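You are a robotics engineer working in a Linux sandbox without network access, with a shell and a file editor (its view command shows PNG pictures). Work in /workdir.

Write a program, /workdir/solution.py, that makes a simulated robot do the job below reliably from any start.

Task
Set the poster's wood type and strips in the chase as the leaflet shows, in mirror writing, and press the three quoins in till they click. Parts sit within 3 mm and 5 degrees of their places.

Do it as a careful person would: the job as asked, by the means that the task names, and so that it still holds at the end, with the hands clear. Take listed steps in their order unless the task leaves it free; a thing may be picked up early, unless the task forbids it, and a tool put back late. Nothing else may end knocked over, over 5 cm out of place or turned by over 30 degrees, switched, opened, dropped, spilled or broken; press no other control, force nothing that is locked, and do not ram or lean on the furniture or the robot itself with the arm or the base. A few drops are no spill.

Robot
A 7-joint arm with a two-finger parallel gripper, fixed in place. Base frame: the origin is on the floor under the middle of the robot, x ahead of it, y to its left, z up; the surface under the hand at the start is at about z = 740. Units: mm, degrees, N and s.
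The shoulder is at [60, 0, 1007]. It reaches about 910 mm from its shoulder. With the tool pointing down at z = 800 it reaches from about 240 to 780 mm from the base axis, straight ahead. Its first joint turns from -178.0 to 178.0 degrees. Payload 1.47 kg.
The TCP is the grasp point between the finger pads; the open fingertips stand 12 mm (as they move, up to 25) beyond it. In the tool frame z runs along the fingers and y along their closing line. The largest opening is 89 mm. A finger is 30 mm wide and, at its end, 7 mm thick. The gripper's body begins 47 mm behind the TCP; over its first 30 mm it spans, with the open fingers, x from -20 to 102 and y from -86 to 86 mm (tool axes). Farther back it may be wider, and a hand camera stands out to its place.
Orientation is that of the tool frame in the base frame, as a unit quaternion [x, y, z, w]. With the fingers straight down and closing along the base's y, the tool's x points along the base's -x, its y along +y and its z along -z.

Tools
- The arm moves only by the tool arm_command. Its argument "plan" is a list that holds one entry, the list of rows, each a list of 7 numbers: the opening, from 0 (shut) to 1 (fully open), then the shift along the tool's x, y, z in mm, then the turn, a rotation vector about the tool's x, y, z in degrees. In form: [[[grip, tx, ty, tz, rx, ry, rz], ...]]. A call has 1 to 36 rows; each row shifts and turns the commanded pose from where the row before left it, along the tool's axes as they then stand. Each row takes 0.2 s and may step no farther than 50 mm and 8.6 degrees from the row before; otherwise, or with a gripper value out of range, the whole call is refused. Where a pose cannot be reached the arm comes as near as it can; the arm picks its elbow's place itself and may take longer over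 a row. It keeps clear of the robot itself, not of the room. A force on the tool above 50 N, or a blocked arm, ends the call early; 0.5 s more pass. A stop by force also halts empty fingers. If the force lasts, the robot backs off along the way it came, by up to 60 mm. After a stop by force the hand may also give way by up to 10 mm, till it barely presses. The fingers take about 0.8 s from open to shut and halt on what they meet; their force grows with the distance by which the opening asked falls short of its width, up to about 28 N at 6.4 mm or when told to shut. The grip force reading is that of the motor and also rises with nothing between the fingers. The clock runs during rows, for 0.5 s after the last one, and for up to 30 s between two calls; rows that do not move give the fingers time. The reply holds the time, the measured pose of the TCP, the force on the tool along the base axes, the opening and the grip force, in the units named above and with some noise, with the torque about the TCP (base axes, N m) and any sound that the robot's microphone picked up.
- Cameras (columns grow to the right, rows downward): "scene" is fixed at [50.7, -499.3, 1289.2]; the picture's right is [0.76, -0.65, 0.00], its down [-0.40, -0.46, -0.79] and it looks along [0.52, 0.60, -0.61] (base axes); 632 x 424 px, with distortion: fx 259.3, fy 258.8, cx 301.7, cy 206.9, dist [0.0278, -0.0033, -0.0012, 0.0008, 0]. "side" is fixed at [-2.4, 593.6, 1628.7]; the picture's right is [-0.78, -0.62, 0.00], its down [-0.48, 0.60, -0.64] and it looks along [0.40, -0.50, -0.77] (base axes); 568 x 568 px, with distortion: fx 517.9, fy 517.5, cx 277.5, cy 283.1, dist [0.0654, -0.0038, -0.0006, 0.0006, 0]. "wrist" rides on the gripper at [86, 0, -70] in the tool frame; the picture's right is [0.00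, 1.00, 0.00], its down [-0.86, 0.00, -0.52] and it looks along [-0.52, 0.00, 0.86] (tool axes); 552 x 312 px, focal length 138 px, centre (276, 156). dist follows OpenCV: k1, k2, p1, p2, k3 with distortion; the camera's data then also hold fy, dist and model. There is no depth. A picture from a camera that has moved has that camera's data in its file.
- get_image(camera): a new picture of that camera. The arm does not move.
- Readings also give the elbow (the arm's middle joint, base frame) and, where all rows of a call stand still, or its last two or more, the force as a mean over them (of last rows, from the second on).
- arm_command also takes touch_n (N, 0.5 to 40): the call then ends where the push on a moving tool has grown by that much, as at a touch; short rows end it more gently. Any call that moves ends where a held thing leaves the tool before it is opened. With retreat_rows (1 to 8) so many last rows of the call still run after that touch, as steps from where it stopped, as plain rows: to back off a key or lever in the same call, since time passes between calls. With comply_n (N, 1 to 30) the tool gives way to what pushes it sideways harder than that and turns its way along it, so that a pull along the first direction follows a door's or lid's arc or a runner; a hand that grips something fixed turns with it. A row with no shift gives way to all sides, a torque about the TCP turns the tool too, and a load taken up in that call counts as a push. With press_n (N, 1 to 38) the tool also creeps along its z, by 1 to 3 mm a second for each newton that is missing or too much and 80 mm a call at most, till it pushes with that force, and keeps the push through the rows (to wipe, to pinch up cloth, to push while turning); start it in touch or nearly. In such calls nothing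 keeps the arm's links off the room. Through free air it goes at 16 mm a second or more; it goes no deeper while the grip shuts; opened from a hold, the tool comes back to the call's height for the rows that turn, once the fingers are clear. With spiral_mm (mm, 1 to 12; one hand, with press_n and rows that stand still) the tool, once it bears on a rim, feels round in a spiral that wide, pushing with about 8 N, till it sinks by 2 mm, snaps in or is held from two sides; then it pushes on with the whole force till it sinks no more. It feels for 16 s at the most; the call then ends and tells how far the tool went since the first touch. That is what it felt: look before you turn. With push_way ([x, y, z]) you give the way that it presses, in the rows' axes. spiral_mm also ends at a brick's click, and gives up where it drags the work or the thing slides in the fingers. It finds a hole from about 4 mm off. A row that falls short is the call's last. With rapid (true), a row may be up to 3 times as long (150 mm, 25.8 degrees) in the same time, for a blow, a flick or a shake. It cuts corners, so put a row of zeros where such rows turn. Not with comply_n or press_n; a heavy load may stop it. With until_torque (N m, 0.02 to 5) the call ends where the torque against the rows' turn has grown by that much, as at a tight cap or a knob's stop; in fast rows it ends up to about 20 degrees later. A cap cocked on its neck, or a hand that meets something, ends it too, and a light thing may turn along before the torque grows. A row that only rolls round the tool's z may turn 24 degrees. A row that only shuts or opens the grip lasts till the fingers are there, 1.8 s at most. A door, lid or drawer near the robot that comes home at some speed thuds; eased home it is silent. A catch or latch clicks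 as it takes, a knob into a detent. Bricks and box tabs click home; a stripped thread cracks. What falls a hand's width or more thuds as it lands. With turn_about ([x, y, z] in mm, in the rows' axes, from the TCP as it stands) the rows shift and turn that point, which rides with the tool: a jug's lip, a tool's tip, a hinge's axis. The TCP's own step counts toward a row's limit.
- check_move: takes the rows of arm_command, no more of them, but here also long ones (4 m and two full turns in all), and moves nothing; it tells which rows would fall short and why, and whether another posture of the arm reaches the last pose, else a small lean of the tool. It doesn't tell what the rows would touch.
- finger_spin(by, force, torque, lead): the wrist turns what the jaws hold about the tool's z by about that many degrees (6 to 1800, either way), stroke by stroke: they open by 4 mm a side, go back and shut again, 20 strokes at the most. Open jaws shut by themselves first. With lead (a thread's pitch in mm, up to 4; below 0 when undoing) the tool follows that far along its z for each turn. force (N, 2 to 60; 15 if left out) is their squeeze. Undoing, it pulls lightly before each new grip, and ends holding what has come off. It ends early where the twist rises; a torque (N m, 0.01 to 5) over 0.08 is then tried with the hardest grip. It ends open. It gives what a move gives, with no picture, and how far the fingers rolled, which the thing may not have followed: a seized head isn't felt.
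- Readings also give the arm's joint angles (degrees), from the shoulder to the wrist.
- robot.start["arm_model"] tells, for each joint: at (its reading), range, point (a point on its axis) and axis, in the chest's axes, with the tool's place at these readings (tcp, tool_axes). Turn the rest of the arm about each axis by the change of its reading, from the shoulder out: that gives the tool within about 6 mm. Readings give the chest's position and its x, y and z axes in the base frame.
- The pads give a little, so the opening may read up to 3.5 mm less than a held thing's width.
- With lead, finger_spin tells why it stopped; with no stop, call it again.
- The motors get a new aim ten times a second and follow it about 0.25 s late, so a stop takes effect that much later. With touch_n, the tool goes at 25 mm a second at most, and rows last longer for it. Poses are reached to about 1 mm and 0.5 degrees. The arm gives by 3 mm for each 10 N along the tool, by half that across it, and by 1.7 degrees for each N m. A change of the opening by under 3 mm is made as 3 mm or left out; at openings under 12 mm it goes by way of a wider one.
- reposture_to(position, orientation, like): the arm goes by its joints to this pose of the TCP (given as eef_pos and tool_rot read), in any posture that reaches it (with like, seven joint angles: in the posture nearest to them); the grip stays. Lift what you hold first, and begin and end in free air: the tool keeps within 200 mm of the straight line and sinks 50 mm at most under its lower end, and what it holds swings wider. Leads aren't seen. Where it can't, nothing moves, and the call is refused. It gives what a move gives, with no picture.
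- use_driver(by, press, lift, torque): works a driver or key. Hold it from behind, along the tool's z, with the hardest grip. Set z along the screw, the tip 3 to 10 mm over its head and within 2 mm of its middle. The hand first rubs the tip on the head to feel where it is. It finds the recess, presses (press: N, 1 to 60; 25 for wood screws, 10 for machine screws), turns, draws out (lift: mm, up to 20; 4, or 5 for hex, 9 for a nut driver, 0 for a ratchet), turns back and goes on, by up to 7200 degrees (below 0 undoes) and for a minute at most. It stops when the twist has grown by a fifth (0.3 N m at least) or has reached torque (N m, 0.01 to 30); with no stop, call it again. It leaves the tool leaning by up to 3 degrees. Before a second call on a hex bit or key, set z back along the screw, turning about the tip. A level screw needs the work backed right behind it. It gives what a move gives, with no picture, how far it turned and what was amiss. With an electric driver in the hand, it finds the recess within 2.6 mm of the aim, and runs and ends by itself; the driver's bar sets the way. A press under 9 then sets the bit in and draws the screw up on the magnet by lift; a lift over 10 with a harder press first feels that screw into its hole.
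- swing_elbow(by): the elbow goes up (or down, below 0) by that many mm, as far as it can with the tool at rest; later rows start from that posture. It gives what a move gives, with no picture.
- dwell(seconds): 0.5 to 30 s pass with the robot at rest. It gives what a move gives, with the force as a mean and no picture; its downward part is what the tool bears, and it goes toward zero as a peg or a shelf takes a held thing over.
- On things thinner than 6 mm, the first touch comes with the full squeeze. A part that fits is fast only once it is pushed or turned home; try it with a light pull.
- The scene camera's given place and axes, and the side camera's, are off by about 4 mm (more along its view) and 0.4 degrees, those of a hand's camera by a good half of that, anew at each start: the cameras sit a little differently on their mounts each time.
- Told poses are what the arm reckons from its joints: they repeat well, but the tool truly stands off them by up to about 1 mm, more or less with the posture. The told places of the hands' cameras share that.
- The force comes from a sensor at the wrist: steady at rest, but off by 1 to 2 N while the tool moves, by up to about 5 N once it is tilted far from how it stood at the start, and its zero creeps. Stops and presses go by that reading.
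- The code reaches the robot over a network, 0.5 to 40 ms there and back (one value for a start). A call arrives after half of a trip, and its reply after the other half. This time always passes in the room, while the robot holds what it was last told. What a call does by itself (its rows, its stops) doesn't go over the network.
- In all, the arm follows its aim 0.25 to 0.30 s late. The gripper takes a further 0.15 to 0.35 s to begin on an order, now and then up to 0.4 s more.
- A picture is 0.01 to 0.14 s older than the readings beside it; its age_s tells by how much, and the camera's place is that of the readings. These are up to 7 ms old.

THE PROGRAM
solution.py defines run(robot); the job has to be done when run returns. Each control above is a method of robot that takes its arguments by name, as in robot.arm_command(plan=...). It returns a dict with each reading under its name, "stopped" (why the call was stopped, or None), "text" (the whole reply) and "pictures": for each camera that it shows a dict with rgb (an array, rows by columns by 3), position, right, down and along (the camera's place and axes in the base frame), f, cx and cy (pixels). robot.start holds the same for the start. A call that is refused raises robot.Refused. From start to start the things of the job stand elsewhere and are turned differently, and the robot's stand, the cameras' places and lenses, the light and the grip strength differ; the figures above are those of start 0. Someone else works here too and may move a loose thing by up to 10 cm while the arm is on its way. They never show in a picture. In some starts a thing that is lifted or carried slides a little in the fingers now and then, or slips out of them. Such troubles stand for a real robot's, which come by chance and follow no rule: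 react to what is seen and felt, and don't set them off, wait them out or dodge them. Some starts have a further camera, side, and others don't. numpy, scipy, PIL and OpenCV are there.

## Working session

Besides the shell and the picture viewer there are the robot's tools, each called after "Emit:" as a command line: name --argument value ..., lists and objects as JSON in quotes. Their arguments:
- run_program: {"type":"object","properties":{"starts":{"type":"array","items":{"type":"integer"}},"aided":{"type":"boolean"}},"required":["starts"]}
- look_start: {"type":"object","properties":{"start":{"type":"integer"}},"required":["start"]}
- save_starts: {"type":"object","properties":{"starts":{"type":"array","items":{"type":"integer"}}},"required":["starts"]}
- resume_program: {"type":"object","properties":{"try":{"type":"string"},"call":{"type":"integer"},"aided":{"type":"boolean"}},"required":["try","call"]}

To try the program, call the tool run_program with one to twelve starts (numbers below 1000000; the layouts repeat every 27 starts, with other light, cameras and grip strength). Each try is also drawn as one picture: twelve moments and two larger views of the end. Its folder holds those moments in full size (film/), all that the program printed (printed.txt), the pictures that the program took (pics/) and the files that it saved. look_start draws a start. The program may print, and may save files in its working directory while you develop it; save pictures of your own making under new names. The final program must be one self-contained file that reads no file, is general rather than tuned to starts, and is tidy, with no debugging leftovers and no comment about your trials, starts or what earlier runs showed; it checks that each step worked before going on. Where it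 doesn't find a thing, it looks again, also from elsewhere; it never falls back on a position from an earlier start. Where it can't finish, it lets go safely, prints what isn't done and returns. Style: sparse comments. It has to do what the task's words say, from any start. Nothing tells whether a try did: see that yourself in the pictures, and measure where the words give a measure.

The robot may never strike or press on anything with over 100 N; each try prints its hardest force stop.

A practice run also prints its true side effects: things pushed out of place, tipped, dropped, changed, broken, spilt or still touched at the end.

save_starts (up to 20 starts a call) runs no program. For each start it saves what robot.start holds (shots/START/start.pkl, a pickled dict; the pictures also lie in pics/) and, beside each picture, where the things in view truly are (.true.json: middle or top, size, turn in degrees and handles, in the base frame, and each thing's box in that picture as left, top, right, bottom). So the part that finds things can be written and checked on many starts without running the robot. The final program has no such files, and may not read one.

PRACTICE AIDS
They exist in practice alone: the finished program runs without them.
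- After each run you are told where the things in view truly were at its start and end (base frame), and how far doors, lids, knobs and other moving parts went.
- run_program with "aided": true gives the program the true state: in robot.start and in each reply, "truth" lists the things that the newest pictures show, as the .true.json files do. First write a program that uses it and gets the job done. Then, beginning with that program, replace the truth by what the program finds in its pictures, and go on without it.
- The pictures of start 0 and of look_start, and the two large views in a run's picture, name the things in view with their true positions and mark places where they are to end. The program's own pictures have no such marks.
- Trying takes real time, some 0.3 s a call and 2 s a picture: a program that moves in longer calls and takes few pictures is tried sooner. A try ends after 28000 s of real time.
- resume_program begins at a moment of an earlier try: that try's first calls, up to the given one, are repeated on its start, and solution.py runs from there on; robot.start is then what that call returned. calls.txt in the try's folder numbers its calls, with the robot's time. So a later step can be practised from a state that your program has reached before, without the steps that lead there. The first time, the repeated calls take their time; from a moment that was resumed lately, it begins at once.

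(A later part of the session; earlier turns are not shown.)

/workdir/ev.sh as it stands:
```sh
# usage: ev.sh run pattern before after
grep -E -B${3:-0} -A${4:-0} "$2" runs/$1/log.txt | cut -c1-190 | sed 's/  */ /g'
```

Emit:
run_program --starts '[2046,2047,2048,2049,2050,2051,2052,2053,2054,2055,2056,2057]' --aided true

```text
start 2046: the program ran to its end; ended at 1063 s after 658 calls; force stops 0; side effects: none; picture: runs/045_start2046/film.png
truly, at the start (base frame, mm): poster chase middle [494.0, 172.0, 750.0], turned 68.0 degrees; poster letter o block middle [573.0, 554.0, 756.0], turned 111.0 degrees; poster letter p block middle [422.0, 490.0, 756.0], turned -176.0 degrees; poster letter e block middle [416.0, 358.0, 756.0], turned -102.0 degrees; poster letter n block middle [328.0, 536.0, 756.0], turned -144.0 degrees; hare cut block middle [492.0, 540.0, 756.0], turned -93.0 degrees; poster letter s block middle [362.0, 412.0, 756.0], turned 96.0 degrees; poster letter t block middle [344.0, 465.0, 756.0], turned 89.0 degrees; poster letter u block middle [492.0, 465.0, 756.0], turned -93.0 degrees; poster letter d block middle [492.0, 390.0, 756.0], turned -86.0 degrees; poster letter i block middle [424.0, 429.0, 756.0], turned -24.0 degrees; poster letter o block middle [680.0, 482.0, 752.0], turned 125.0 degrees; long furniture strip middle [719.0, -211.0, 748.0], turned -74.0 degrees; long furniture strip middle [427.0, -125.0, 752.0], turned -89.0 degrees; dark furniture strip middle [553.0, -125.0, 752.0], turned -91.0 degrees; dark furniture strip middle [379.0, -125.0, 752.0], turned -91.0 degrees
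truly, at the end (base frame, mm): poster chase middle [494.0, 172.0, 750.0], turned 68.0 degrees; poster letter o block middle [477.0, 238.0, 757.0], turned 68.0 degrees; poster letter p block middle [465.0, 210.0, 757.0], turned 68.0 degrees; poster letter e block middle [455.0, 185.0, 757.0], turned 68.0 degrees; poster letter n block middle [445.0, 159.0, 757.0], turned -112.0 degrees; hare cut block middle [430.0, 124.0, 757.0], turned 68.0 degrees; poster letter s block middle [524.0, 221.0, 757.0], turned 68.0 degrees; poster letter t block middle [513.0, 194.0, 757.0], turned 68.0 degrees; poster letter u block middle [502.0, 168.0, 757.0], turned 68.0 degrees; poster letter d block middle [491.0, 140.0, 757.0], turned 68.0 degrees; poster letter i block middle [483.0, 120.0, 757.0], turned 68.0 degrees; poster letter o block middle [474.0, 98.0, 757.0], turned 68.0 degrees; long furniture strip middle [536.0, 144.0, 753.0], turned 68.0 degrees; long furniture strip middle [425.0, 189.0, 753.0], turned 68.0 degrees; dark furniture strip middle [516.0, 249.0, 753.0], turned -22.0 degrees; dark furniture strip middle [447.0, 83.0, 753.0], turned -22.0 degrees
The forme is set and the three quoins have clicked.
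15 u v yaw tilt z min [-0.4 -1.6  0.2  0.   0. ] max [ 1.5  0.3  0.2  0.   0. ]
done 20 clicks 3 cpu 54 {'POSTURE': 3, 'NUDGE': 2, 'STOP': 1, 'SLIP': 1, 'LOST': 1, 'SEARCH': 1}

start 2047: the program ran to its end; ended at 1333 s after 755 calls; force stops 0; side effects: none; picture: runs/045_start2047/film.png
truly, at the start (base frame, mm): poster chase middle [473.0, 181.0, 750.0], turned -93.0 degrees; poster letter o block middle [671.0, 543.0, 752.0], turned -133.0 degrees; poster letter p block middle [537.0, 581.0, 756.0], turned 142.0 degrees; poster letter e block middle [407.0, 381.0, 756.0], turned -93.0 degrees; poster letter n block middle [379.0, 436.0, 756.0], turned 138.0 degrees; hare cut block middle [439.0, 564.0, 756.0], turned 39.0 degrees; poster letter s block middle [310.0, 372.0, 756.0], turned -71.0 degrees; poster letter t block middle [311.0, 443.0, 756.0], turned 65.0 degrees; poster letter u block middle [464.0, 466.0, 756.0], turned -33.0 degrees; poster letter d block middle [471.0, 405.0, 756.0], turned -85.0 degrees; poster letter i block middle [369.0, 501.0, 756.0], turned 40.0 degrees; poster letter o block middle [661.0, 429.0, 752.0], turned 63.0 degrees; long furniture strip middle [736.0, -189.0, 748.0], turned 140.0 degrees; long furniture strip middle [427.0, -125.0, 752.0], turned -89.0 degrees; dark furniture strip middle [553.0, -125.0, 752.0], turned -91.0 degrees; dark furniture strip middle [379.0, -125.0, 752.0], turned -91.0 degrees
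truly, at the end (base frame, mm): poster chase middle [473.0, 181.0, 750.0], turned -93.0 degrees; poster letter o block middle [512.0, 124.0, 757.0], turned -93.0 degrees; poster letter p block middle [513.0, 155.0, 757.0], turned -93.0 degrees; poster letter e block middle [514.0, 182.0, 757.0], turned -93.0 degrees; poster letter n block middle [515.0, 210.0, 757.0], turned 87.0 degrees; hare cut block middle [517.0, 248.0, 757.0], turned -93.0 degrees; poster letter s block middle [310.0, 372.0, 756.0], turned -71.0 degrees; poster letter t block middle [311.0, 443.0, 756.0], turned 65.0 degrees; poster letter u block middle [464.0, 466.0, 756.0], turned -33.0 degrees; poster letter d block middle [471.0, 405.0, 756.0], turned -85.0 degrees; poster letter i block middle [463.0, 214.0, 752.0], turned 25.0 degrees; poster letter o block middle [466.0, 257.0, 757.0], turned 87.0 degrees; long furniture strip middle [736.0, -189.0, 748.0], turned 140.0 degrees; long furniture strip middle [544.0, 187.0, 753.0], turned 87.0 degrees; dark furniture strip middle [488.0, 281.0, 753.0], turned -3.0 degrees; dark furniture strip middle [379.0, -125.0, 752.0], turned -91.0 degrees
stopped: the I was not found; not set: I; not set: D; not set: U; not set: T; not set: S; not set: rule; not set: long strip; not set: dark strip; not set: short quoin; not set: short quoin; not set: long quoin; not clicked in: short quoin; not clicked in: short quoin; not clicked in: long quoin
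8 u v yaw tilt z min [-0.5 -1.2 -0.5  0.   0. ] max [ 1.7  0.6 -0.5  0.   0. ]
done 9 clicks 0 cpu 368 {'POSTURE': 13, 'NUDGE': 2, 'UNSEEN': 2, 'LOST': 8, 'SEARCH': 8, 'SURVEY': 12, 'SHORT': 4, 'HALTED': 4, 'FAIL': 1}

start 2048: the program ran to its end; ended at 1256 s after 762 calls; force stops 0; side effects: none; picture: runs/045_start2048/film.png
truly, at the start (base frame, mm): poster chase middle [341.0, 436.0, 750.0], turned 134.0 degrees; poster letter o block middle [170.0, 754.0, 756.0], turned -59.0 degrees; poster letter p block middle [102.0, 620.0, 756.0], turned -58.0 degrees; poster letter e block middle [140.0, 544.0, 756.0], turned 63.0 degrees; poster letter n block middle [-16.0, 626.0, 756.0], turned -50.0 degrees; hare cut block middle [91.0, 728.0, 756.0], turned -49.0 degrees; poster letter s block middle [59.0, 660.0, 756.0], turned -163.0 degrees; poster letter t block middle [36.0, 572.0, 756.0], turned 133.0 degrees; poster letter u block middle [143.0, 674.0, 756.0], turned -50.0 degrees; poster letter d block middle [193.0, 599.0, 756.0], turned -36.0 degrees; poster letter i block middle [88.0, 517.0, 756.0], turned -47.0 degrees; poster letter o block middle [263.0, 667.0, 756.0], turned -117.0 degrees; long furniture strip middle [658.0, 330.0, 752.0], turned -46.0 degrees; long furniture strip middle [530.0, 212.0, 752.0], turned -46.0 degrees; dark furniture strip middle [637.0, 277.0, 752.0], turned 142.0 degrees; dark furniture strip middle [495.0, 179.0, 752.0], turned -48.0 degrees
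truly, at the end (base frame, mm): poster chase middle [409.0, 463.0, 750.0], turned 134.0 degrees; poster letter o block middle [469.0, 415.0, 757.0], turned -46.0 degrees; poster letter p block middle [363.0, 452.0, 757.0], turned 134.0 degrees; poster letter e block middle [382.0, 433.0, 757.0], turned 134.0 degrees; poster letter n block middle [401.0, 413.0, 757.0], turned -46.0 degrees; hare cut block middle [428.0, 385.0, 757.0], turned 134.0 degrees; poster letter s block middle [377.0, 510.0, 757.0], turned -46.0 degrees; poster letter t block middle [397.0, 490.0, 757.0], turned 134.0 degrees; poster letter u block middle [416.0, 469.0, 757.0], turned 134.0 degrees; poster letter d block middle [437.0, 448.0, 757.0], turned 134.0 degrees; poster letter i block middle [453.0, 432.0, 757.0], turned -46.0 degrees; poster letter o block middle [342.0, 474.0, 757.0], turned -46.0 degrees; long furniture strip middle [452.0, 490.0, 753.0], turned 134.0 degrees; long furniture strip middle [366.0, 407.0, 753.0], turned 134.0 degrees; dark furniture strip middle [474.0, 387.0, 753.0], turned -136.0 degrees; dark furniture strip middle [347.0, 513.0, 753.0], turned 44.0 degrees
The forme is set and the three quoins have clicked.
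15 u v yaw tilt z min [-0.6 -4.6  0.1  0.   0. ] max [ 0.9 -0.1  0.1  0.   0. ]
done 20 clicks 3 cpu 105 {'RECALIBRATE': 2, 'POSTURE': 2, 'SURVEY': 1, 'RECHASE': 2, 'STOP': 1, 'SLIP': 1, 'LOST': 1, 'SEARCH': 1, 'NUDGE': 4, 'SHORT': 5, 'HALTED': 1}

start 2049: the program ran to its end; ended at 1142 s after 717 calls; force stops 0; side effects: none; picture: runs/045_start2049/film.png
truly, at the start (base frame, mm): poster chase middle [439.0, 368.0, 750.0], turned -47.0 degrees; poster letter o block middle [301.0, 678.0, 756.0], turned -116.0 degrees; poster letter p block middle [198.0, 552.0, 756.0], turned -153.0 degrees; poster letter e block middle [231.0, 514.0, 756.0], turned 134.0 degrees; poster letter n block middle [56.0, 581.0, 756.0], turned 98.0 degrees; hare cut block middle [176.0, 689.0, 756.0], turned 55.0 degrees; poster letter s block middle [126.0, 621.0, 756.0], turned -43.0 degrees; poster letter t block middle [147.0, 573.0, 756.0], turned -48.0 degrees; poster letter u block middle [227.0, 600.0, 756.0], turned -135.0 degrees; poster letter d block middle [312.0, 559.0, 756.0], turned -150.0 degrees; poster letter i block middle [207.0, 449.0, 756.0], turned -64.0 degrees; poster letter o block middle [352.0, 600.0, 756.0], turned -35.0 degrees; long furniture strip middle [726.0, 266.0, 752.0], turned -44.0 degrees; long furniture strip middle [602.0, 143.0, 752.0], turned -44.0 degrees; dark furniture strip middle [692.0, 232.0, 752.0], turned -46.0 degrees; dark furniture strip middle [569.0, 109.0, 752.0], turned -46.0 degrees
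truly, at the end (base frame, mm): poster chase middle [439.0, 369.0, 750.0], turned -47.0 degrees; poster letter o block middle [380.0, 418.0, 757.0], turned -47.0 degrees; poster letter p block middle [485.0, 379.0, 757.0], turned -47.0 degrees; poster letter e block middle [467.0, 398.0, 757.0], turned -47.0 degrees; poster letter n block middle [448.0, 419.0, 757.0], turned 133.0 degrees; hare cut block middle [422.0, 447.0, 757.0], turned -47.0 degrees; poster letter s block middle [470.0, 321.0, 757.0], turned 133.0 degrees; poster letter t block middle [451.0, 342.0, 757.0], turned -47.0 degrees; poster letter u block middle [432.0, 362.0, 757.0], turned -47.0 degrees; poster letter d block middle [411.0, 384.0, 757.0], turned -47.0 degrees; poster letter i block middle [396.0, 401.0, 757.0], turned -47.0 degrees; poster letter o block middle [506.0, 356.0, 757.0], turned -47.0 degrees; long furniture strip middle [396.0, 342.0, 753.0], turned -47.0 degrees; long furniture strip middle [483.0, 424.0, 753.0], turned 133.0 degrees; dark furniture strip middle [378.0, 449.0, 753.0], turned 43.0 degrees; dark furniture strip middle [500.0, 317.0, 753.0], turned 43.0 degrees
The forme is set and the three quoins have clicked.
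15 u v yaw tilt z min [-0.3 -1.3  0.1  0.   0. ] max [ 1.3 -0.3  0.1  0.   0. ]
done 20 clicks 3 cpu 72 {'RECALIBRATE': 3, 'POSTURE': 2, 'NUDGE': 5, 'RECHASE': 1}

start 2050: the program ran to its end; ended at 1001 s after 655 calls; force stops 0; side effects: none; picture: runs/045_start2050/film.png
truly, at the start (base frame, mm): poster chase middle [418.0, 400.0, 750.0], turned -45.0 degrees; poster letter o block middle [243.0, 691.0, 756.0], turned -41.0 degrees; poster letter p block middle [164.0, 553.0, 756.0], turned -45.0 degrees; poster letter e block middle [205.0, 519.0, 756.0], turned 29.0 degrees; poster letter n block middle [42.0, 581.0, 756.0], turned 111.0 degrees; hare cut block middle [168.0, 676.0, 756.0], turned -60.0 degrees; poster letter s block middle [115.0, 610.0, 756.0], turned -47.0 degrees; poster letter t block middle [91.0, 492.0, 756.0], turned -8.0 degrees; poster letter u block middle [237.0, 614.0, 756.0], turned -153.0 degrees; poster letter d block middle [273.0, 558.0, 756.0], turned 153.0 degrees; poster letter i block middle [171.0, 464.0, 756.0], turned 40.0 degrees; poster letter o block middle [334.0, 746.0, 752.0], turned 132.0 degrees; long furniture strip middle [726.0, 266.0, 752.0], turned -44.0 degrees; long furniture strip middle [603.0, 143.0, 752.0], turned -44.0 degrees; dark furniture strip middle [692.0, 232.0, 752.0], turned -46.0 degrees; dark furniture strip middle [569.0, 109.0, 752.0], turned -46.0 degrees
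truly, at the end (base frame, mm): poster chase middle [418.0, 400.0, 750.0], turned -45.0 degrees; poster letter o block middle [485.0, 391.0, 757.0], turned 135.0 degrees; poster letter p block middle [464.0, 412.0, 757.0], turned -45.0 degrees; poster letter e block middle [445.0, 431.0, 757.0], turned -45.0 degrees; poster letter n block middle [425.0, 451.0, 757.0], turned 135.0 degrees; hare cut block middle [398.0, 478.0, 757.0], turned -45.0 degrees; poster letter s block middle [451.0, 354.0, 757.0], turned 135.0 degrees; poster letter t block middle [431.0, 374.0, 757.0], turned -45.0 degrees; poster letter u block middle [411.0, 394.0, 757.0], turned -45.0 degrees; poster letter d block middle [390.0, 415.0, 757.0], turned -45.0 degrees; poster letter i block middle [374.0, 431.0, 757.0], turned 135.0 degrees; poster letter o block middle [358.0, 447.0, 757.0], turned 135.0 degrees; long furniture strip middle [460.0, 458.0, 753.0], turned -45.0 degrees; long furniture strip middle [375.0, 372.0, 753.0], turned 135.0 degrees; dark furniture strip middle [353.0, 477.0, 753.0], turned 45.0 degrees; dark furniture strip middle [481.0, 351.0, 753.0], turned 45.0 degrees
The forme is set and the three quoins have clicked.
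15 u v yaw tilt z min [-0.6 -1.5 -0.3  0.   0. ] max [ 0.6  0.5 -0.3  0.   0. ]
done 20 clicks 3 cpu 55 {'POSTURE': 2, 'NUDGE': 3, 'SHIFTED': 1, 'STOP': 1, 'SLIP': 1, 'LOST': 1, 'SEARCH': 1}

start 2051: the program ran to its end; ended at 1198 s after 746 calls; force stops 0; side effects: none; picture: runs/045_start2051/film.png
truly, at the start (base frame, mm): poster chase middle [384.0, 448.0, 750.0], turned 45.0 degrees; poster letter o block middle [206.0, 788.0, 756.0], turned 47.0 degrees; poster letter p block middle [164.0, 649.0, 756.0], turned -39.0 degrees; poster letter e block middle [213.0, 621.0, 756.0], turned -98.0 degrees; poster letter n block middle [59.0, 647.0, 756.0], turned -47.0 degrees; hare cut block middle [160.0, 755.0, 756.0], turned -46.0 degrees; poster letter s block middle [109.0, 701.0, 756.0], turned -41.0 degrees; poster letter t block middle [153.0, 575.0, 756.0], turned -157.0 degrees; poster letter u block middle [215.0, 703.0, 756.0], turned -46.0 degrees; poster letter d block middle [269.0, 652.0, 756.0], turned -39.0 degrees; poster letter i block middle [133.0, 529.0, 756.0], turned -148.0 degrees; poster letter o block middle [327.0, 716.0, 756.0], turned 43.0 degrees; long furniture strip middle [680.0, 378.0, 752.0], turned -44.0 degrees; long furniture strip middle [557.0, 255.0, 752.0], turned -44.0 degrees; dark furniture strip middle [646.0, 344.0, 752.0], turned -46.0 degrees; dark furniture strip middle [523.0, 221.0, 752.0], turned -46.0 degrees
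truly, at the end (base frame, mm): poster chase middle [384.0, 448.0, 750.0], turned 45.0 degrees; poster letter o block middle [337.0, 388.0, 757.0], turned 45.0 degrees; poster letter p block middle [373.0, 494.0, 757.0], turned 45.0 degrees; poster letter e block middle [354.0, 475.0, 757.0], turned 45.0 degrees; poster letter n block middle [334.0, 455.0, 757.0], turned -135.0 degrees; hare cut block middle [307.0, 428.0, 757.0], turned 45.0 degrees; poster letter s block middle [431.0, 480.0, 757.0], turned -135.0 degrees; poster letter t block middle [411.0, 461.0, 757.0], turned 45.0 degrees; poster letter u block middle [391.0, 441.0, 757.0], turned 45.0 degrees; poster letter d block middle [370.0, 420.0, 757.0], turned 45.0 degrees; poster letter i block middle [354.0, 404.0, 757.0], turned -135.0 degrees; poster letter o block middle [395.0, 515.0, 757.0], turned 45.0 degrees; long furniture strip middle [412.0, 405.0, 753.0], turned 45.0 degrees; long furniture strip middle [328.0, 490.0, 753.0], turned 45.0 degrees; dark furniture strip middle [307.0, 384.0, 753.0], turned 135.0 degrees; dark furniture strip middle [433.0, 511.0, 753.0], turned 135.0 degrees
The forme is set and the three quoins have clicked.
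15 u v yaw tilt z min [-0.  -1.6 -0.1  0.   0. ] max [ 1.1  0.1 -0.1  0.   0. ]
done 20 clicks 3 cpu 94 {'POSTURE': 3, 'NUDGE': 3, 'SURVEY': 2, 'SHORT': 2}

start 2052: the program ran to its end; ended at 937 s after 613 calls; force stops 0; side effects: none; picture: runs/045_start2052/film.png
truly, at the start (base frame, mm): poster chase middle [433.0, 14.0, 750.0], turned 161.0 degrees; poster letter o block middle [569.0, 279.0, 756.0], turned 48.0 degrees; poster letter p block middle [408.0, 326.0, 756.0], turned -90.0 degrees; poster letter e block middle [403.0, 252.0, 756.0], turned 85.0 degrees; poster letter n block middle [346.0, 429.0, 756.0], turned -35.0 degrees; hare cut block middle [487.0, 396.0, 756.0], turned -96.0 degrees; poster letter s block middle [414.0, 417.0, 756.0], turned 158.0 degrees; poster letter t block middle [338.0, 347.0, 756.0], turned 96.0 degrees; poster letter u block middle [482.0, 321.0, 756.0], turned -97.0 degrees; poster letter d block middle [477.0, 247.0, 756.0], turned -90.0 degrees; poster letter i block middle [329.0, 231.0, 756.0], turned 178.0 degrees; poster letter o block middle [668.0, 294.0, 752.0], turned -7.0 degrees; long furniture strip middle [686.0, -318.0, 748.0], turned 90.0 degrees; long furniture strip middle [419.0, -299.0, 752.0], turned -96.0 degrees; dark furniture strip middle [544.0, -315.0, 752.0], turned -98.0 degrees; dark furniture strip middle [371.0, -293.0, 752.0], turned -98.0 degrees
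truly, at the end (base frame, mm): poster chase middle [434.0, 14.0, 750.0], turned 161.0 degrees; poster letter o block middle [369.0, -7.0, 757.0], turned -19.0 degrees; poster letter p block middle [397.0, -17.0, 757.0], turned 161.0 degrees; poster letter e block middle [423.0, -25.0, 757.0], turned 161.0 degrees; poster letter n block middle [449.0, -34.0, 757.0], turned 161.0 degrees; hare cut block middle [485.0, -47.0, 757.0], turned 161.0 degrees; poster letter s block middle [384.0, 41.0, 757.0], turned 161.0 degrees; poster letter t block middle [410.0, 32.0, 757.0], turned 161.0 degrees; poster letter u block middle [437.0, 23.0, 757.0], turned 161.0 degrees; poster letter d block middle [465.0, 13.0, 757.0], turned 161.0 degrees; poster letter i block middle [486.0, 6.0, 757.0], turned 161.0 degrees; poster letter o block middle [508.0, -2.0, 757.0], turned -19.0 degrees; long furniture strip middle [459.0, 58.0, 753.0], turned 162.0 degrees; long furniture strip middle [421.0, -56.0, 753.0], turned -19.0 degrees; dark furniture strip middle [525.0, -27.0, 753.0], turned 71.0 degrees; dark furniture strip middle [355.0, 31.0, 753.0], turned 71.0 degrees
The forme is set and the three quoins have clicked.
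15 u v yaw tilt z min [ 0.2 -1.1 -0.3  0.   0. ] max [ 1.6  0.5  0.7  0.   0. ]
done 20 clicks 3 cpu 50 {'POSTURE': 2, 'NUDGE': 2}

start 2053: the program ran to its end; ended at 1032 s after 654 calls; force stops 0; side effects: none; picture: runs/045_start2053/film.png
truly, at the start (base frame, mm): poster chase middle [573.0, 116.0, 750.0], turned 73.0 degrees; poster letter o block middle [786.0, 414.0, 752.0], turned -103.0 degrees; poster letter p block middle [468.0, 405.0, 756.0], turned 104.0 degrees; poster letter e block middle [414.0, 366.0, 756.0], turned 2.0 degrees; poster letter n block middle [398.0, 508.0, 756.0], turned -97.0 degrees; hare cut block middle [545.0, 500.0, 756.0], turned -95.0 degrees; poster letter s block middle [470.0, 528.0, 756.0], turned -165.0 degrees; poster letter t block middle [383.0, 451.0, 756.0], turned -74.0 degrees; poster letter u block middle [562.0, 408.0, 756.0], turned 86.0 degrees; poster letter d block middle [559.0, 353.0, 756.0], turned 22.0 degrees; poster letter i block middle [371.0, 368.0, 756.0], turned 170.0 degrees; poster letter o block middle [645.0, 502.0, 756.0], turned 155.0 degrees; long furniture strip middle [646.0, -202.0, 752.0], turned -81.0 degrees; long furniture strip middle [477.0, -175.0, 752.0], turned -89.0 degrees; dark furniture strip middle [603.0, -175.0, 752.0], turned -91.0 degrees; dark furniture strip middle [429.0, -175.0, 752.0], turned -91.0 degrees
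truly, at the end (base frame, mm): poster chase middle [573.0, 116.0, 750.0], turned 73.0 degrees; poster letter o block middle [560.0, 41.0, 757.0], turned -107.0 degrees; poster letter p block middle [541.0, 151.0, 757.0], turned 73.0 degrees; poster letter e block middle [533.0, 125.0, 757.0], turned 73.0 degrees; poster letter n block middle [525.0, 99.0, 757.0], turned -107.0 degrees; hare cut block middle [514.0, 62.0, 757.0], turned 73.0 degrees; poster letter s block middle [598.0, 167.0, 757.0], turned -107.0 degrees; poster letter t block middle [590.0, 140.0, 757.0], turned 73.0 degrees; poster letter u block middle [582.0, 113.0, 757.0], turned 73.0 degrees; poster letter d block middle [573.0, 84.0, 757.0], turned 73.0 degrees; poster letter i block middle [566.0, 63.0, 757.0], turned -107.0 degrees; poster letter o block middle [550.0, 180.0, 757.0], turned 73.0 degrees; long furniture strip middle [617.0, 91.0, 753.0], turned 73.0 degrees; long furniture strip middle [503.0, 126.0, 753.0], turned 73.0 degrees; dark furniture strip middle [588.0, 194.0, 753.0], turned -17.0 degrees; dark furniture strip middle [535.0, 23.0, 753.0], turned -17.0 degrees
The forme is set and the three quoins have clicked.
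15 u v yaw tilt z min [-0.8 -1.9  0.   0.   0. ] max [ 0.9  0.3  0.   0.   0. ]
done 20 clicks 3 cpu 52 {'NUDGE': 2, 'BUMP': 1}

start 2054: the program ran to its end; ended at 1108 s after 702 calls; force stops 0; side effects: none; picture: runs/045_start2054/film.png
truly, at the start (base frame, mm): poster chase middle [567.0, 123.0, 750.0], turned 70.0 degrees; poster letter o block middle [761.0, 380.0, 752.0], turned -167.0 degrees; poster letter p block middle [468.0, 415.0, 756.0], turned -86.0 degrees; poster letter e block middle [468.0, 340.0, 756.0], turned 89.0 degrees; poster letter n block middle [394.0, 490.0, 756.0], turned -94.0 degrees; hare cut block middle [534.0, 497.0, 756.0], turned -36.0 degrees; poster letter s block middle [468.0, 490.0, 756.0], turned -88.0 degrees; poster letter t block middle [393.0, 389.0, 756.0], turned 26.0 degrees; poster letter u block middle [542.0, 415.0, 756.0], turned -93.0 degrees; poster letter d block middle [555.0, 328.0, 756.0], turned -119.0 degrees; poster letter i block middle [394.0, 340.0, 756.0], turned -91.0 degrees; poster letter o block middle [620.0, 440.0, 756.0], turned -91.0 degrees; long furniture strip middle [729.0, -256.0, 748.0], turned -68.0 degrees; long furniture strip middle [458.0, -185.0, 752.0], turned -88.0 degrees; dark furniture strip middle [584.0, -183.0, 752.0], turned -90.0 degrees; dark furniture strip middle [410.0, -186.0, 752.0], turned -90.0 degrees
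truly, at the end (base frame, mm): poster chase middle [567.0, 123.0, 750.0], turned 70.0 degrees; poster letter o block middle [550.0, 49.0, 757.0], turned 70.0 degrees; poster letter p block middle [537.0, 160.0, 757.0], turned 70.0 degrees; poster letter e block middle [528.0, 135.0, 757.0], turned 70.0 degrees; poster letter n block middle [518.0, 108.0, 757.0], turned -110.0 degrees; hare cut block middle [505.0, 72.0, 757.0], turned 70.0 degrees; poster letter s block middle [595.0, 173.0, 757.0], turned -110.0 degrees; poster letter t block middle [585.0, 146.0, 757.0], turned 70.0 degrees; poster letter u block middle [576.0, 119.0, 757.0], turned 70.0 degrees; poster letter d block middle [565.0, 91.0, 757.0], turned 70.0 degrees; poster letter i block middle [558.0, 70.0, 757.0], turned -110.0 degrees; poster letter o block middle [548.0, 188.0, 757.0], turned -110.0 degrees; long furniture strip middle [498.0, 137.0, 753.0], turned -110.0 degrees; long furniture strip middle [610.0, 96.0, 753.0], turned 70.0 degrees; dark furniture strip middle [586.0, 201.0, 753.0], turned -20.0 degrees; dark furniture strip middle [524.0, 32.0, 753.0], turned -20.0 degrees
The forme is set and the three quoins have clicked.
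15 u v yaw tilt z min [-0.6 -1.4  0.1  0.   0. ] max [ 1.4  0.1  0.1  0.   0. ]
done 20 clicks 3 cpu 96 {'SURVEY': 1, 'NEIGHBOUR': 1, 'NUDGE': 3, 'POSTURE': 1, 'STOP': 1, 'SLIP': 1, 'LOST': 1, 'SEARCH': 1}

start 2055: the program ran to its end; ended at 1069 s after 673 calls; force stops 0; side effects: none; picture: runs/045_start2055/film.png
truly, at the start (base frame, mm): poster chase middle [512.0, 69.0, 750.0], turned 101.0 degrees; poster letter o block middle [673.0, 341.0, 752.0], turned 32.0 degrees; poster letter p block middle [402.0, 371.0, 756.0], turned -87.0 degrees; poster letter e block middle [400.0, 296.0, 756.0], turned 88.0 degrees; poster letter n block middle [312.0, 421.0, 756.0], turned -177.0 degrees; hare cut block middle [428.0, 444.0, 756.0], turned 169.0 degrees; poster letter s block middle [366.0, 434.0, 756.0], turned 158.0 degrees; poster letter t block middle [328.0, 372.0, 756.0], turned 88.0 degrees; poster letter u block middle [476.0, 369.0, 756.0], turned -94.0 degrees; poster letter d block middle [499.0, 291.0, 756.0], turned 50.0 degrees; poster letter i block middle [306.0, 305.0, 756.0], turned 136.0 degrees; poster letter o block middle [752.0, 325.0, 752.0], turned 134.0 degrees; long furniture strip middle [601.0, -225.0, 752.0], turned -89.0 degrees; long furniture strip middle [427.0, -225.0, 752.0], turned -89.0 degrees; dark furniture strip middle [553.0, -225.0, 752.0], turned -91.0 degrees; dark furniture strip middle [379.0, -225.0, 752.0], turned -91.0 degrees
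truly, at the end (base frame, mm): poster chase middle [512.0, 69.0, 750.0], turned 101.0 degrees; poster letter o block middle [462.0, 115.0, 757.0], turned 101.0 degrees; poster letter p block middle [468.0, 85.0, 757.0], turned 101.0 degrees; poster letter e block middle [473.0, 59.0, 757.0], turned 101.0 degrees; poster letter n block middle [478.0, 31.0, 757.0], turned 101.0 degrees; hare cut block middle [485.0, -6.0, 757.0], turned 101.0 degrees; poster letter s block middle [511.0, 126.0, 757.0], turned -79.0 degrees; poster letter t block middle [516.0, 98.0, 757.0], turned 101.0 degrees; poster letter u block middle [521.0, 70.0, 757.0], turned 101.0 degrees; poster letter d block middle [527.0, 41.0, 757.0], turned 101.0 degrees; poster letter i block middle [531.0, 19.0, 757.0], turned -79.0 degrees; poster letter o block middle [535.0, -4.0, 757.0], turned -79.0 degrees; long furniture strip middle [563.0, 68.0, 753.0], turned -79.0 degrees; long furniture strip middle [445.0, 46.0, 753.0], turned -79.0 degrees; dark furniture strip middle [522.0, -31.0, 753.0], turned 11.0 degrees; dark furniture strip middle [488.0, 146.0, 753.0], turned 11.0 degrees
The forme is set and the three quoins have clicked.
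15 u v yaw tilt z min [-0.6 -1.4  0.1  0.   0. ] max [ 1.4  0.3  0.1  0.   0. ]
done 20 clicks 3 cpu 92 {'POSTURE': 3, 'SURVEY': 1, 'NUDGE': 2}

start 2056: the program ran to its end; ended at 1043 s after 661 calls; force stops 0; side effects: none; picture: runs/045_start2056/film.png
truly, at the start (base frame, mm): poster chase middle [370.0, 408.0, 750.0], turned -35.0 degrees; poster letter o block middle [217.0, 738.0, 756.0], turned -18.0 degrees; poster letter p block middle [144.0, 594.0, 756.0], turned -40.0 degrees; poster letter e block middle [203.0, 528.0, 756.0], turned 1.0 degrees; poster letter n block middle [58.0, 577.0, 756.0], turned -142.0 degrees; hare cut block middle [115.0, 704.0, 756.0], turned 26.0 degrees; poster letter s block middle [64.0, 639.0, 756.0], turned 57.0 degrees; poster letter t block middle [4.0, 601.0, 756.0], turned -57.0 degrees; poster letter u block middle [194.0, 648.0, 756.0], turned -46.0 degrees; poster letter d block middle [235.0, 624.0, 756.0], turned 131.0 degrees; poster letter i block middle [121.0, 464.0, 756.0], turned 51.0 degrees; poster letter o block middle [311.0, 640.0, 756.0], turned -176.0 degrees; long furniture strip middle [802.0, 367.0, 748.0], turned 115.0 degrees; long furniture strip middle [566.0, 159.0, 752.0], turned -48.0 degrees; dark furniture strip middle [661.0, 241.0, 752.0], turned -50.0 degrees; dark furniture strip middle [530.0, 127.0, 752.0], turned -50.0 degrees
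truly, at the end (base frame, mm): poster chase middle [370.0, 408.0, 750.0], turned -35.0 degrees; poster letter o block middle [303.0, 444.0, 757.0], turned -35.0 degrees; poster letter p block middle [413.0, 428.0, 757.0], turned -35.0 degrees; poster letter e block middle [392.0, 443.0, 757.0], turned -35.0 degrees; poster letter n block middle [369.0, 459.0, 757.0], turned -35.0 degrees; hare cut block middle [337.0, 481.0, 757.0], turned -35.0 degrees; poster letter s block middle [411.0, 368.0, 757.0], turned -35.0 degrees; poster letter t block middle [388.0, 385.0, 757.0], turned -35.0 degrees; poster letter u block middle [365.0, 401.0, 757.0], turned -35.0 degrees; poster letter d block middle [340.0, 418.0, 757.0], turned -35.0 degrees; poster letter i block middle [322.0, 431.0, 757.0], turned 145.0 degrees; poster letter o block middle [439.0, 410.0, 757.0], turned 145.0 degrees; long furniture strip middle [333.0, 373.0, 753.0], turned -35.0 degrees; long furniture strip middle [402.0, 472.0, 753.0], turned -35.0 degrees; dark furniture strip middle [294.0, 474.0, 753.0], turned 55.0 degrees; dark furniture strip middle [442.0, 371.0, 753.0], turned 55.0 degrees
The forme is set and the three quoins have clicked.
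15 u v yaw tilt z min [-0.2 -1.2 -0.3  0.   0. ] max [ 1.6  0.7 -0.3  0.   0. ]
done 20 clicks 3 cpu 56 {'POSTURE': 1, 'NUDGE': 3, 'LOST': 1, 'SEARCH': 1, 'DRAWN': 1}

start 2057: the program ran to its end; ended at 1001 s after 641 calls; force stops 0; side effects: none; picture: runs/045_start2057/film.png
truly, at the start (base frame, mm): poster chase middle [542.0, 70.0, 750.0], turned -168.0 degrees; poster letter o block middle [627.0, 302.0, 756.0], turned -15.0 degrees; poster letter p block middle [516.0, 421.0, 756.0], turned -69.0 degrees; poster letter e block middle [489.0, 272.0, 756.0], turned 84.0 degrees; poster letter n block middle [382.0, 418.0, 756.0], turned 167.0 degrees; hare cut block middle [621.0, 455.0, 756.0], turned 122.0 degrees; poster letter s block middle [481.0, 476.0, 756.0], turned 97.0 degrees; poster letter t block middle [387.0, 356.0, 756.0], turned 28.0 degrees; poster letter u block middle [446.0, 425.0, 756.0], turned -118.0 degrees; poster letter d block middle [546.0, 292.0, 756.0], turned -90.0 degrees; poster letter i block middle [389.0, 296.0, 756.0], turned -132.0 degrees; poster letter o block middle [801.0, 298.0, 752.0], turned 37.0 degrees; long furniture strip middle [651.0, -225.0, 752.0], turned -89.0 degrees; long furniture strip middle [476.0, -244.0, 752.0], turned -89.0 degrees; dark furniture strip middle [603.0, -225.0, 752.0], turned -91.0 degrees; dark furniture strip middle [429.0, -225.0, 752.0], turned -91.0 degrees
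truly, at the end (base frame, mm): poster chase middle [542.0, 70.0, 750.0], turned -168.0 degrees; poster letter o block middle [496.0, 19.0, 757.0], turned 12.0 degrees; poster letter p block middle [526.0, 26.0, 757.0], turned -168.0 degrees; poster letter e block middle [552.0, 31.0, 757.0], turned -168.0 degrees; poster letter n block middle [580.0, 37.0, 757.0], turned 12.0 degrees; hare cut block middle [617.0, 45.0, 757.0], turned -168.0 degrees; poster letter s block middle [484.0, 68.0, 757.0], turned 12.0 degrees; poster letter t block middle [512.0, 74.0, 757.0], turned -168.0 degrees; poster letter u block middle [540.0, 80.0, 757.0], turned -168.0 degrees; poster letter d block middle [569.0, 86.0, 757.0], turned -168.0 degrees; poster letter i block middle [591.0, 90.0, 757.0], turned -168.0 degrees; poster letter o block middle [614.0, 95.0, 757.0], turned 12.0 degrees; long furniture strip middle [542.0, 121.0, 753.0], turned 12.0 degrees; long furniture strip middle [566.0, 4.0, 753.0], turned 12.0 degrees; dark furniture strip middle [641.0, 82.0, 753.0], turned -78.0 degrees; dark furniture strip middle [466.0, 46.0, 753.0], turned -78.0 degrees
The forme is set and the three quoins have clicked.
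15 u v yaw tilt z min [-0.1 -2.5  0.2  0.   0. ] max [ 2.  -0.4  0.2  0.   0. ]
done 20 clicks 3 cpu 53 {'POSTURE': 2, 'NUDGE': 2}
```

```bash
cd /workdir; grep -n "UNSEEN" runs/045_start2047/log.txt | head -2; sh ev.sh 045_start2047 UNSEEN 22 8 | head -60
```

```text
116:[65|370]   UNSEEN
118:[66|372]   UNSEEN
[57|307] seen D [ 660.6 428.9 739.9 63.4] 0.74 0.65 [ 0.4 -1.3 -4. 0.4]
[57|307] rest [ 317.8 205.3 743.9 0. ] 0.06
[57|310] grip 90 0.00 (-10, 0) 10 13.50 w 32.00 [ 0.2 0.2 -0.1 0. 0.1 0. ]
[57|314] down [ 0. 0. -4.2 0. 0. 0. ]
[57|316] O [ 317.8 205.3 743.9 0. ]
[59|320] seen O [318.8 204.8 739.9 -0.1] 0.81 1.00 [ 1. -0.5 -4. -0.1]
[59|323] grip 0 0.00 (0, 0) 10 13.50 w 42.00 [-0.1 -0.5 0.1 0. -0.1 -0.1]
[60|326] hand [-0.6 0.3] 0.00 0.77 42.00
[60|328] stage 0.00 42.00
[60|335] feel [ 0.5 -0.9 -0.2 0.9] 2
[60|339] feel [-0.9 -0.7 0.3 0.9] 2
[61|343] set O [ 2.4 -2.2 0.2] 1.00
[61|343] I [ 368.4 500.7 743.9 39.9]
[63|347] seen I [ 368.4 500.8 743.9 40. ] 0.89 1.00 [-0.1 0.1 0. 0.1]
[63|347] seen U [ 372.4 512.2 743.9 220.6] 0.70 0.50 [ 4. 11.4 0. 180.7]
[63|347] seen T [ 368.3 501. 743.9 220. ] 0.69 0.65 [ -0.1 0.2 0. 180.1]
[63|350] grip 0 0.00 (0, 0) 10 13.50 w 42.00 [-0.2 0.3 0.7 0.1 0.3 0. ]
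[64|353] hand [ 0.5 -3.3] 1.20 0.92 42.00
[64|355] stage 0.00 42.00
[64|362] feel [-1.4 -1. -0.2 1.2] 2
[64|366] feel [-0.5 -0.8 -0.1 1.4] 2
[65|370] set I [ 0.3 -0.8 -3. ] 0.62
[65|370] UNSEEN
[66|372] set I [ 1.1 -3.8 -2.4] 0.50
[66|372] UNSEEN
[66|372] I [ 466.9 234.7 744.9 447.4]
[68|376] LOST I
[71|383] SEARCH 3 [(array([ 505.6, 220.4, 765.9, 90. ]), np.float64(0.75))]
[71|383] I [ 505.6 220.4 765.9 90. ]
[73|387] z I 20.80 5 0.40
[73|387] seen I [ 509.7 221.9 744.9 85.7] 0.70 0.47 [ 4.1 1.5 -21. -4.3]
[73|387] LOST I
[76|394] SEARCH 3 [(array([ 519.1, 203.9, 765.9, 90. ]), np.float64(0.71))]
```

```bash
cd /workdir && grep -E "truth|RECAL|RECHASE|SLIP|SHORT|HALTED|^\[[0-9|]*\] (chase|moved|floor)" runs/045_start2048/log.txt | cut -c1-200 | sed 's/  */ /g'; echo; grep -E "RECAL|RECHASE|^\[[0-9|]*\] (chase|moved|floor)" runs/045_start2049/log.txt | cut -c1-200 | sed 's/  */ /g'
```

```text
[3|15] floor [ 761.2 761. ]
[8|25] moved [62.1 16.5 0. -0.2]
[8|25] RECALIBRATE
[11|38] floor [ 745.1 745.2]
[16|50] moved [ 9.8 -10.6 0. -0.2]
[16|50] RECALIBRATE
[19|63] floor [ 745.3 745.2]
[24|73] moved [ 0.1 -0.2 0. 0.1]
[24|73] chase [ 416.6 455. 761.2 133.9] [-0.4 0.3 2.3 -0. 0.1 -0. ] 0.43 offset [-0.2 1.4 -0.7]
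[49|127] RECHASE 0.29
[52|148] RECHASE 0.39
[57|169] SLIP 0.00 [ 372.3 417.9 791. 134. 0. 0. ]
[142|719] SHORT [ 4.9 6.5 21.4 -0.1 -0. -1.4] time_s: 1196.9
[142|720] SHORT [ -1.9 -2.3 -15.1 -0.1 -0. 0.4] time_s: 1198.2
[142|721] SHORT [-1.1 -3.7 -7.8 -0.1 0.2 1.1] time_s: 1200.6
[142|721] HALTED None [ 432.3 532.4 833.5 133.9 0.2 1.1] [ 433.4 536.1 841.2 134. 0. 0. ]
[143|742] SHORT [ 4.2 5.9 20.5 0. 0.1 -1.4] time_s: 1227.8
[143|744] SHORT [ -1.1 -2.8 -14.9 0. -0.1 0.5] time_s: 1230.0
[145|762] truth dark strip [ 0.5 -4.6 0.1 0. 0. ]
[145|762] truth long strip [ 0.2 -0.6 0.1 0. 0. ]
[145|762] truth hare [-0.6 -0.6 0.1 0. 0. ]
[145|762] truth N [-0.2 -0.5 0.1 0. 0. ]
[145|762] truth E [-0.6 -0.6 0.1 0. 0. ]
[145|762] truth P [-0.3 -0.1 0.1 0. 0. ]
[145|762] truth O [ 0.2 -0.2 0.1 0. 0. ]
[145|762] truth O [-0.4 -0.9 0.1 0. 0. ]
[145|762] truth I [-0. -1.2 0.1 0. 0. ]
[145|762] truth D [ 0.6 -0.7 0.1 0. 0. ]
[145|762] truth U [ 0.3 -0.1 0.1 0. 0. ]
[145|762] truth T [ 0.1 -1. 0.1 0. 0. ]
[145|762] truth S [ 0.9 -0.4 0.1 0. 0. ]
[145|762] truth long strip [ 0.5 -1.1 0.1 0. 0. ]
[145|762] truth dark strip [ 0.3 -0.3 0.1 0. 0. ]

[3|13] floor [ 744.6 744.7]
[8|23] moved [-3.3 6.7 0. -0.1]
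[8|23] RECALIBRATE
[11|36] floor [ 745.5 745.6]
[16|48] moved [ 3. -6.6 0. 0.1]
[16|48] RECALIBRATE
[19|61] floor [ 744.7 744.4]
[24|71] moved [ 2.7 -6.1 0. 0.1]
[24|71] RECALIBRATE
[27|84] floor [ 745.5 745.6]
[32|96] moved [ 0. -0.2 0. 0. ]
[32|96] chase [ 438.7 369.3 761.6 312.9] [ 0.5 -0.1 -0.2 0.1 -0.1 -0.1] 0.66 offset [ 1.3 -0.1 -0.6]
[125|667] RECHASE 0.38
```

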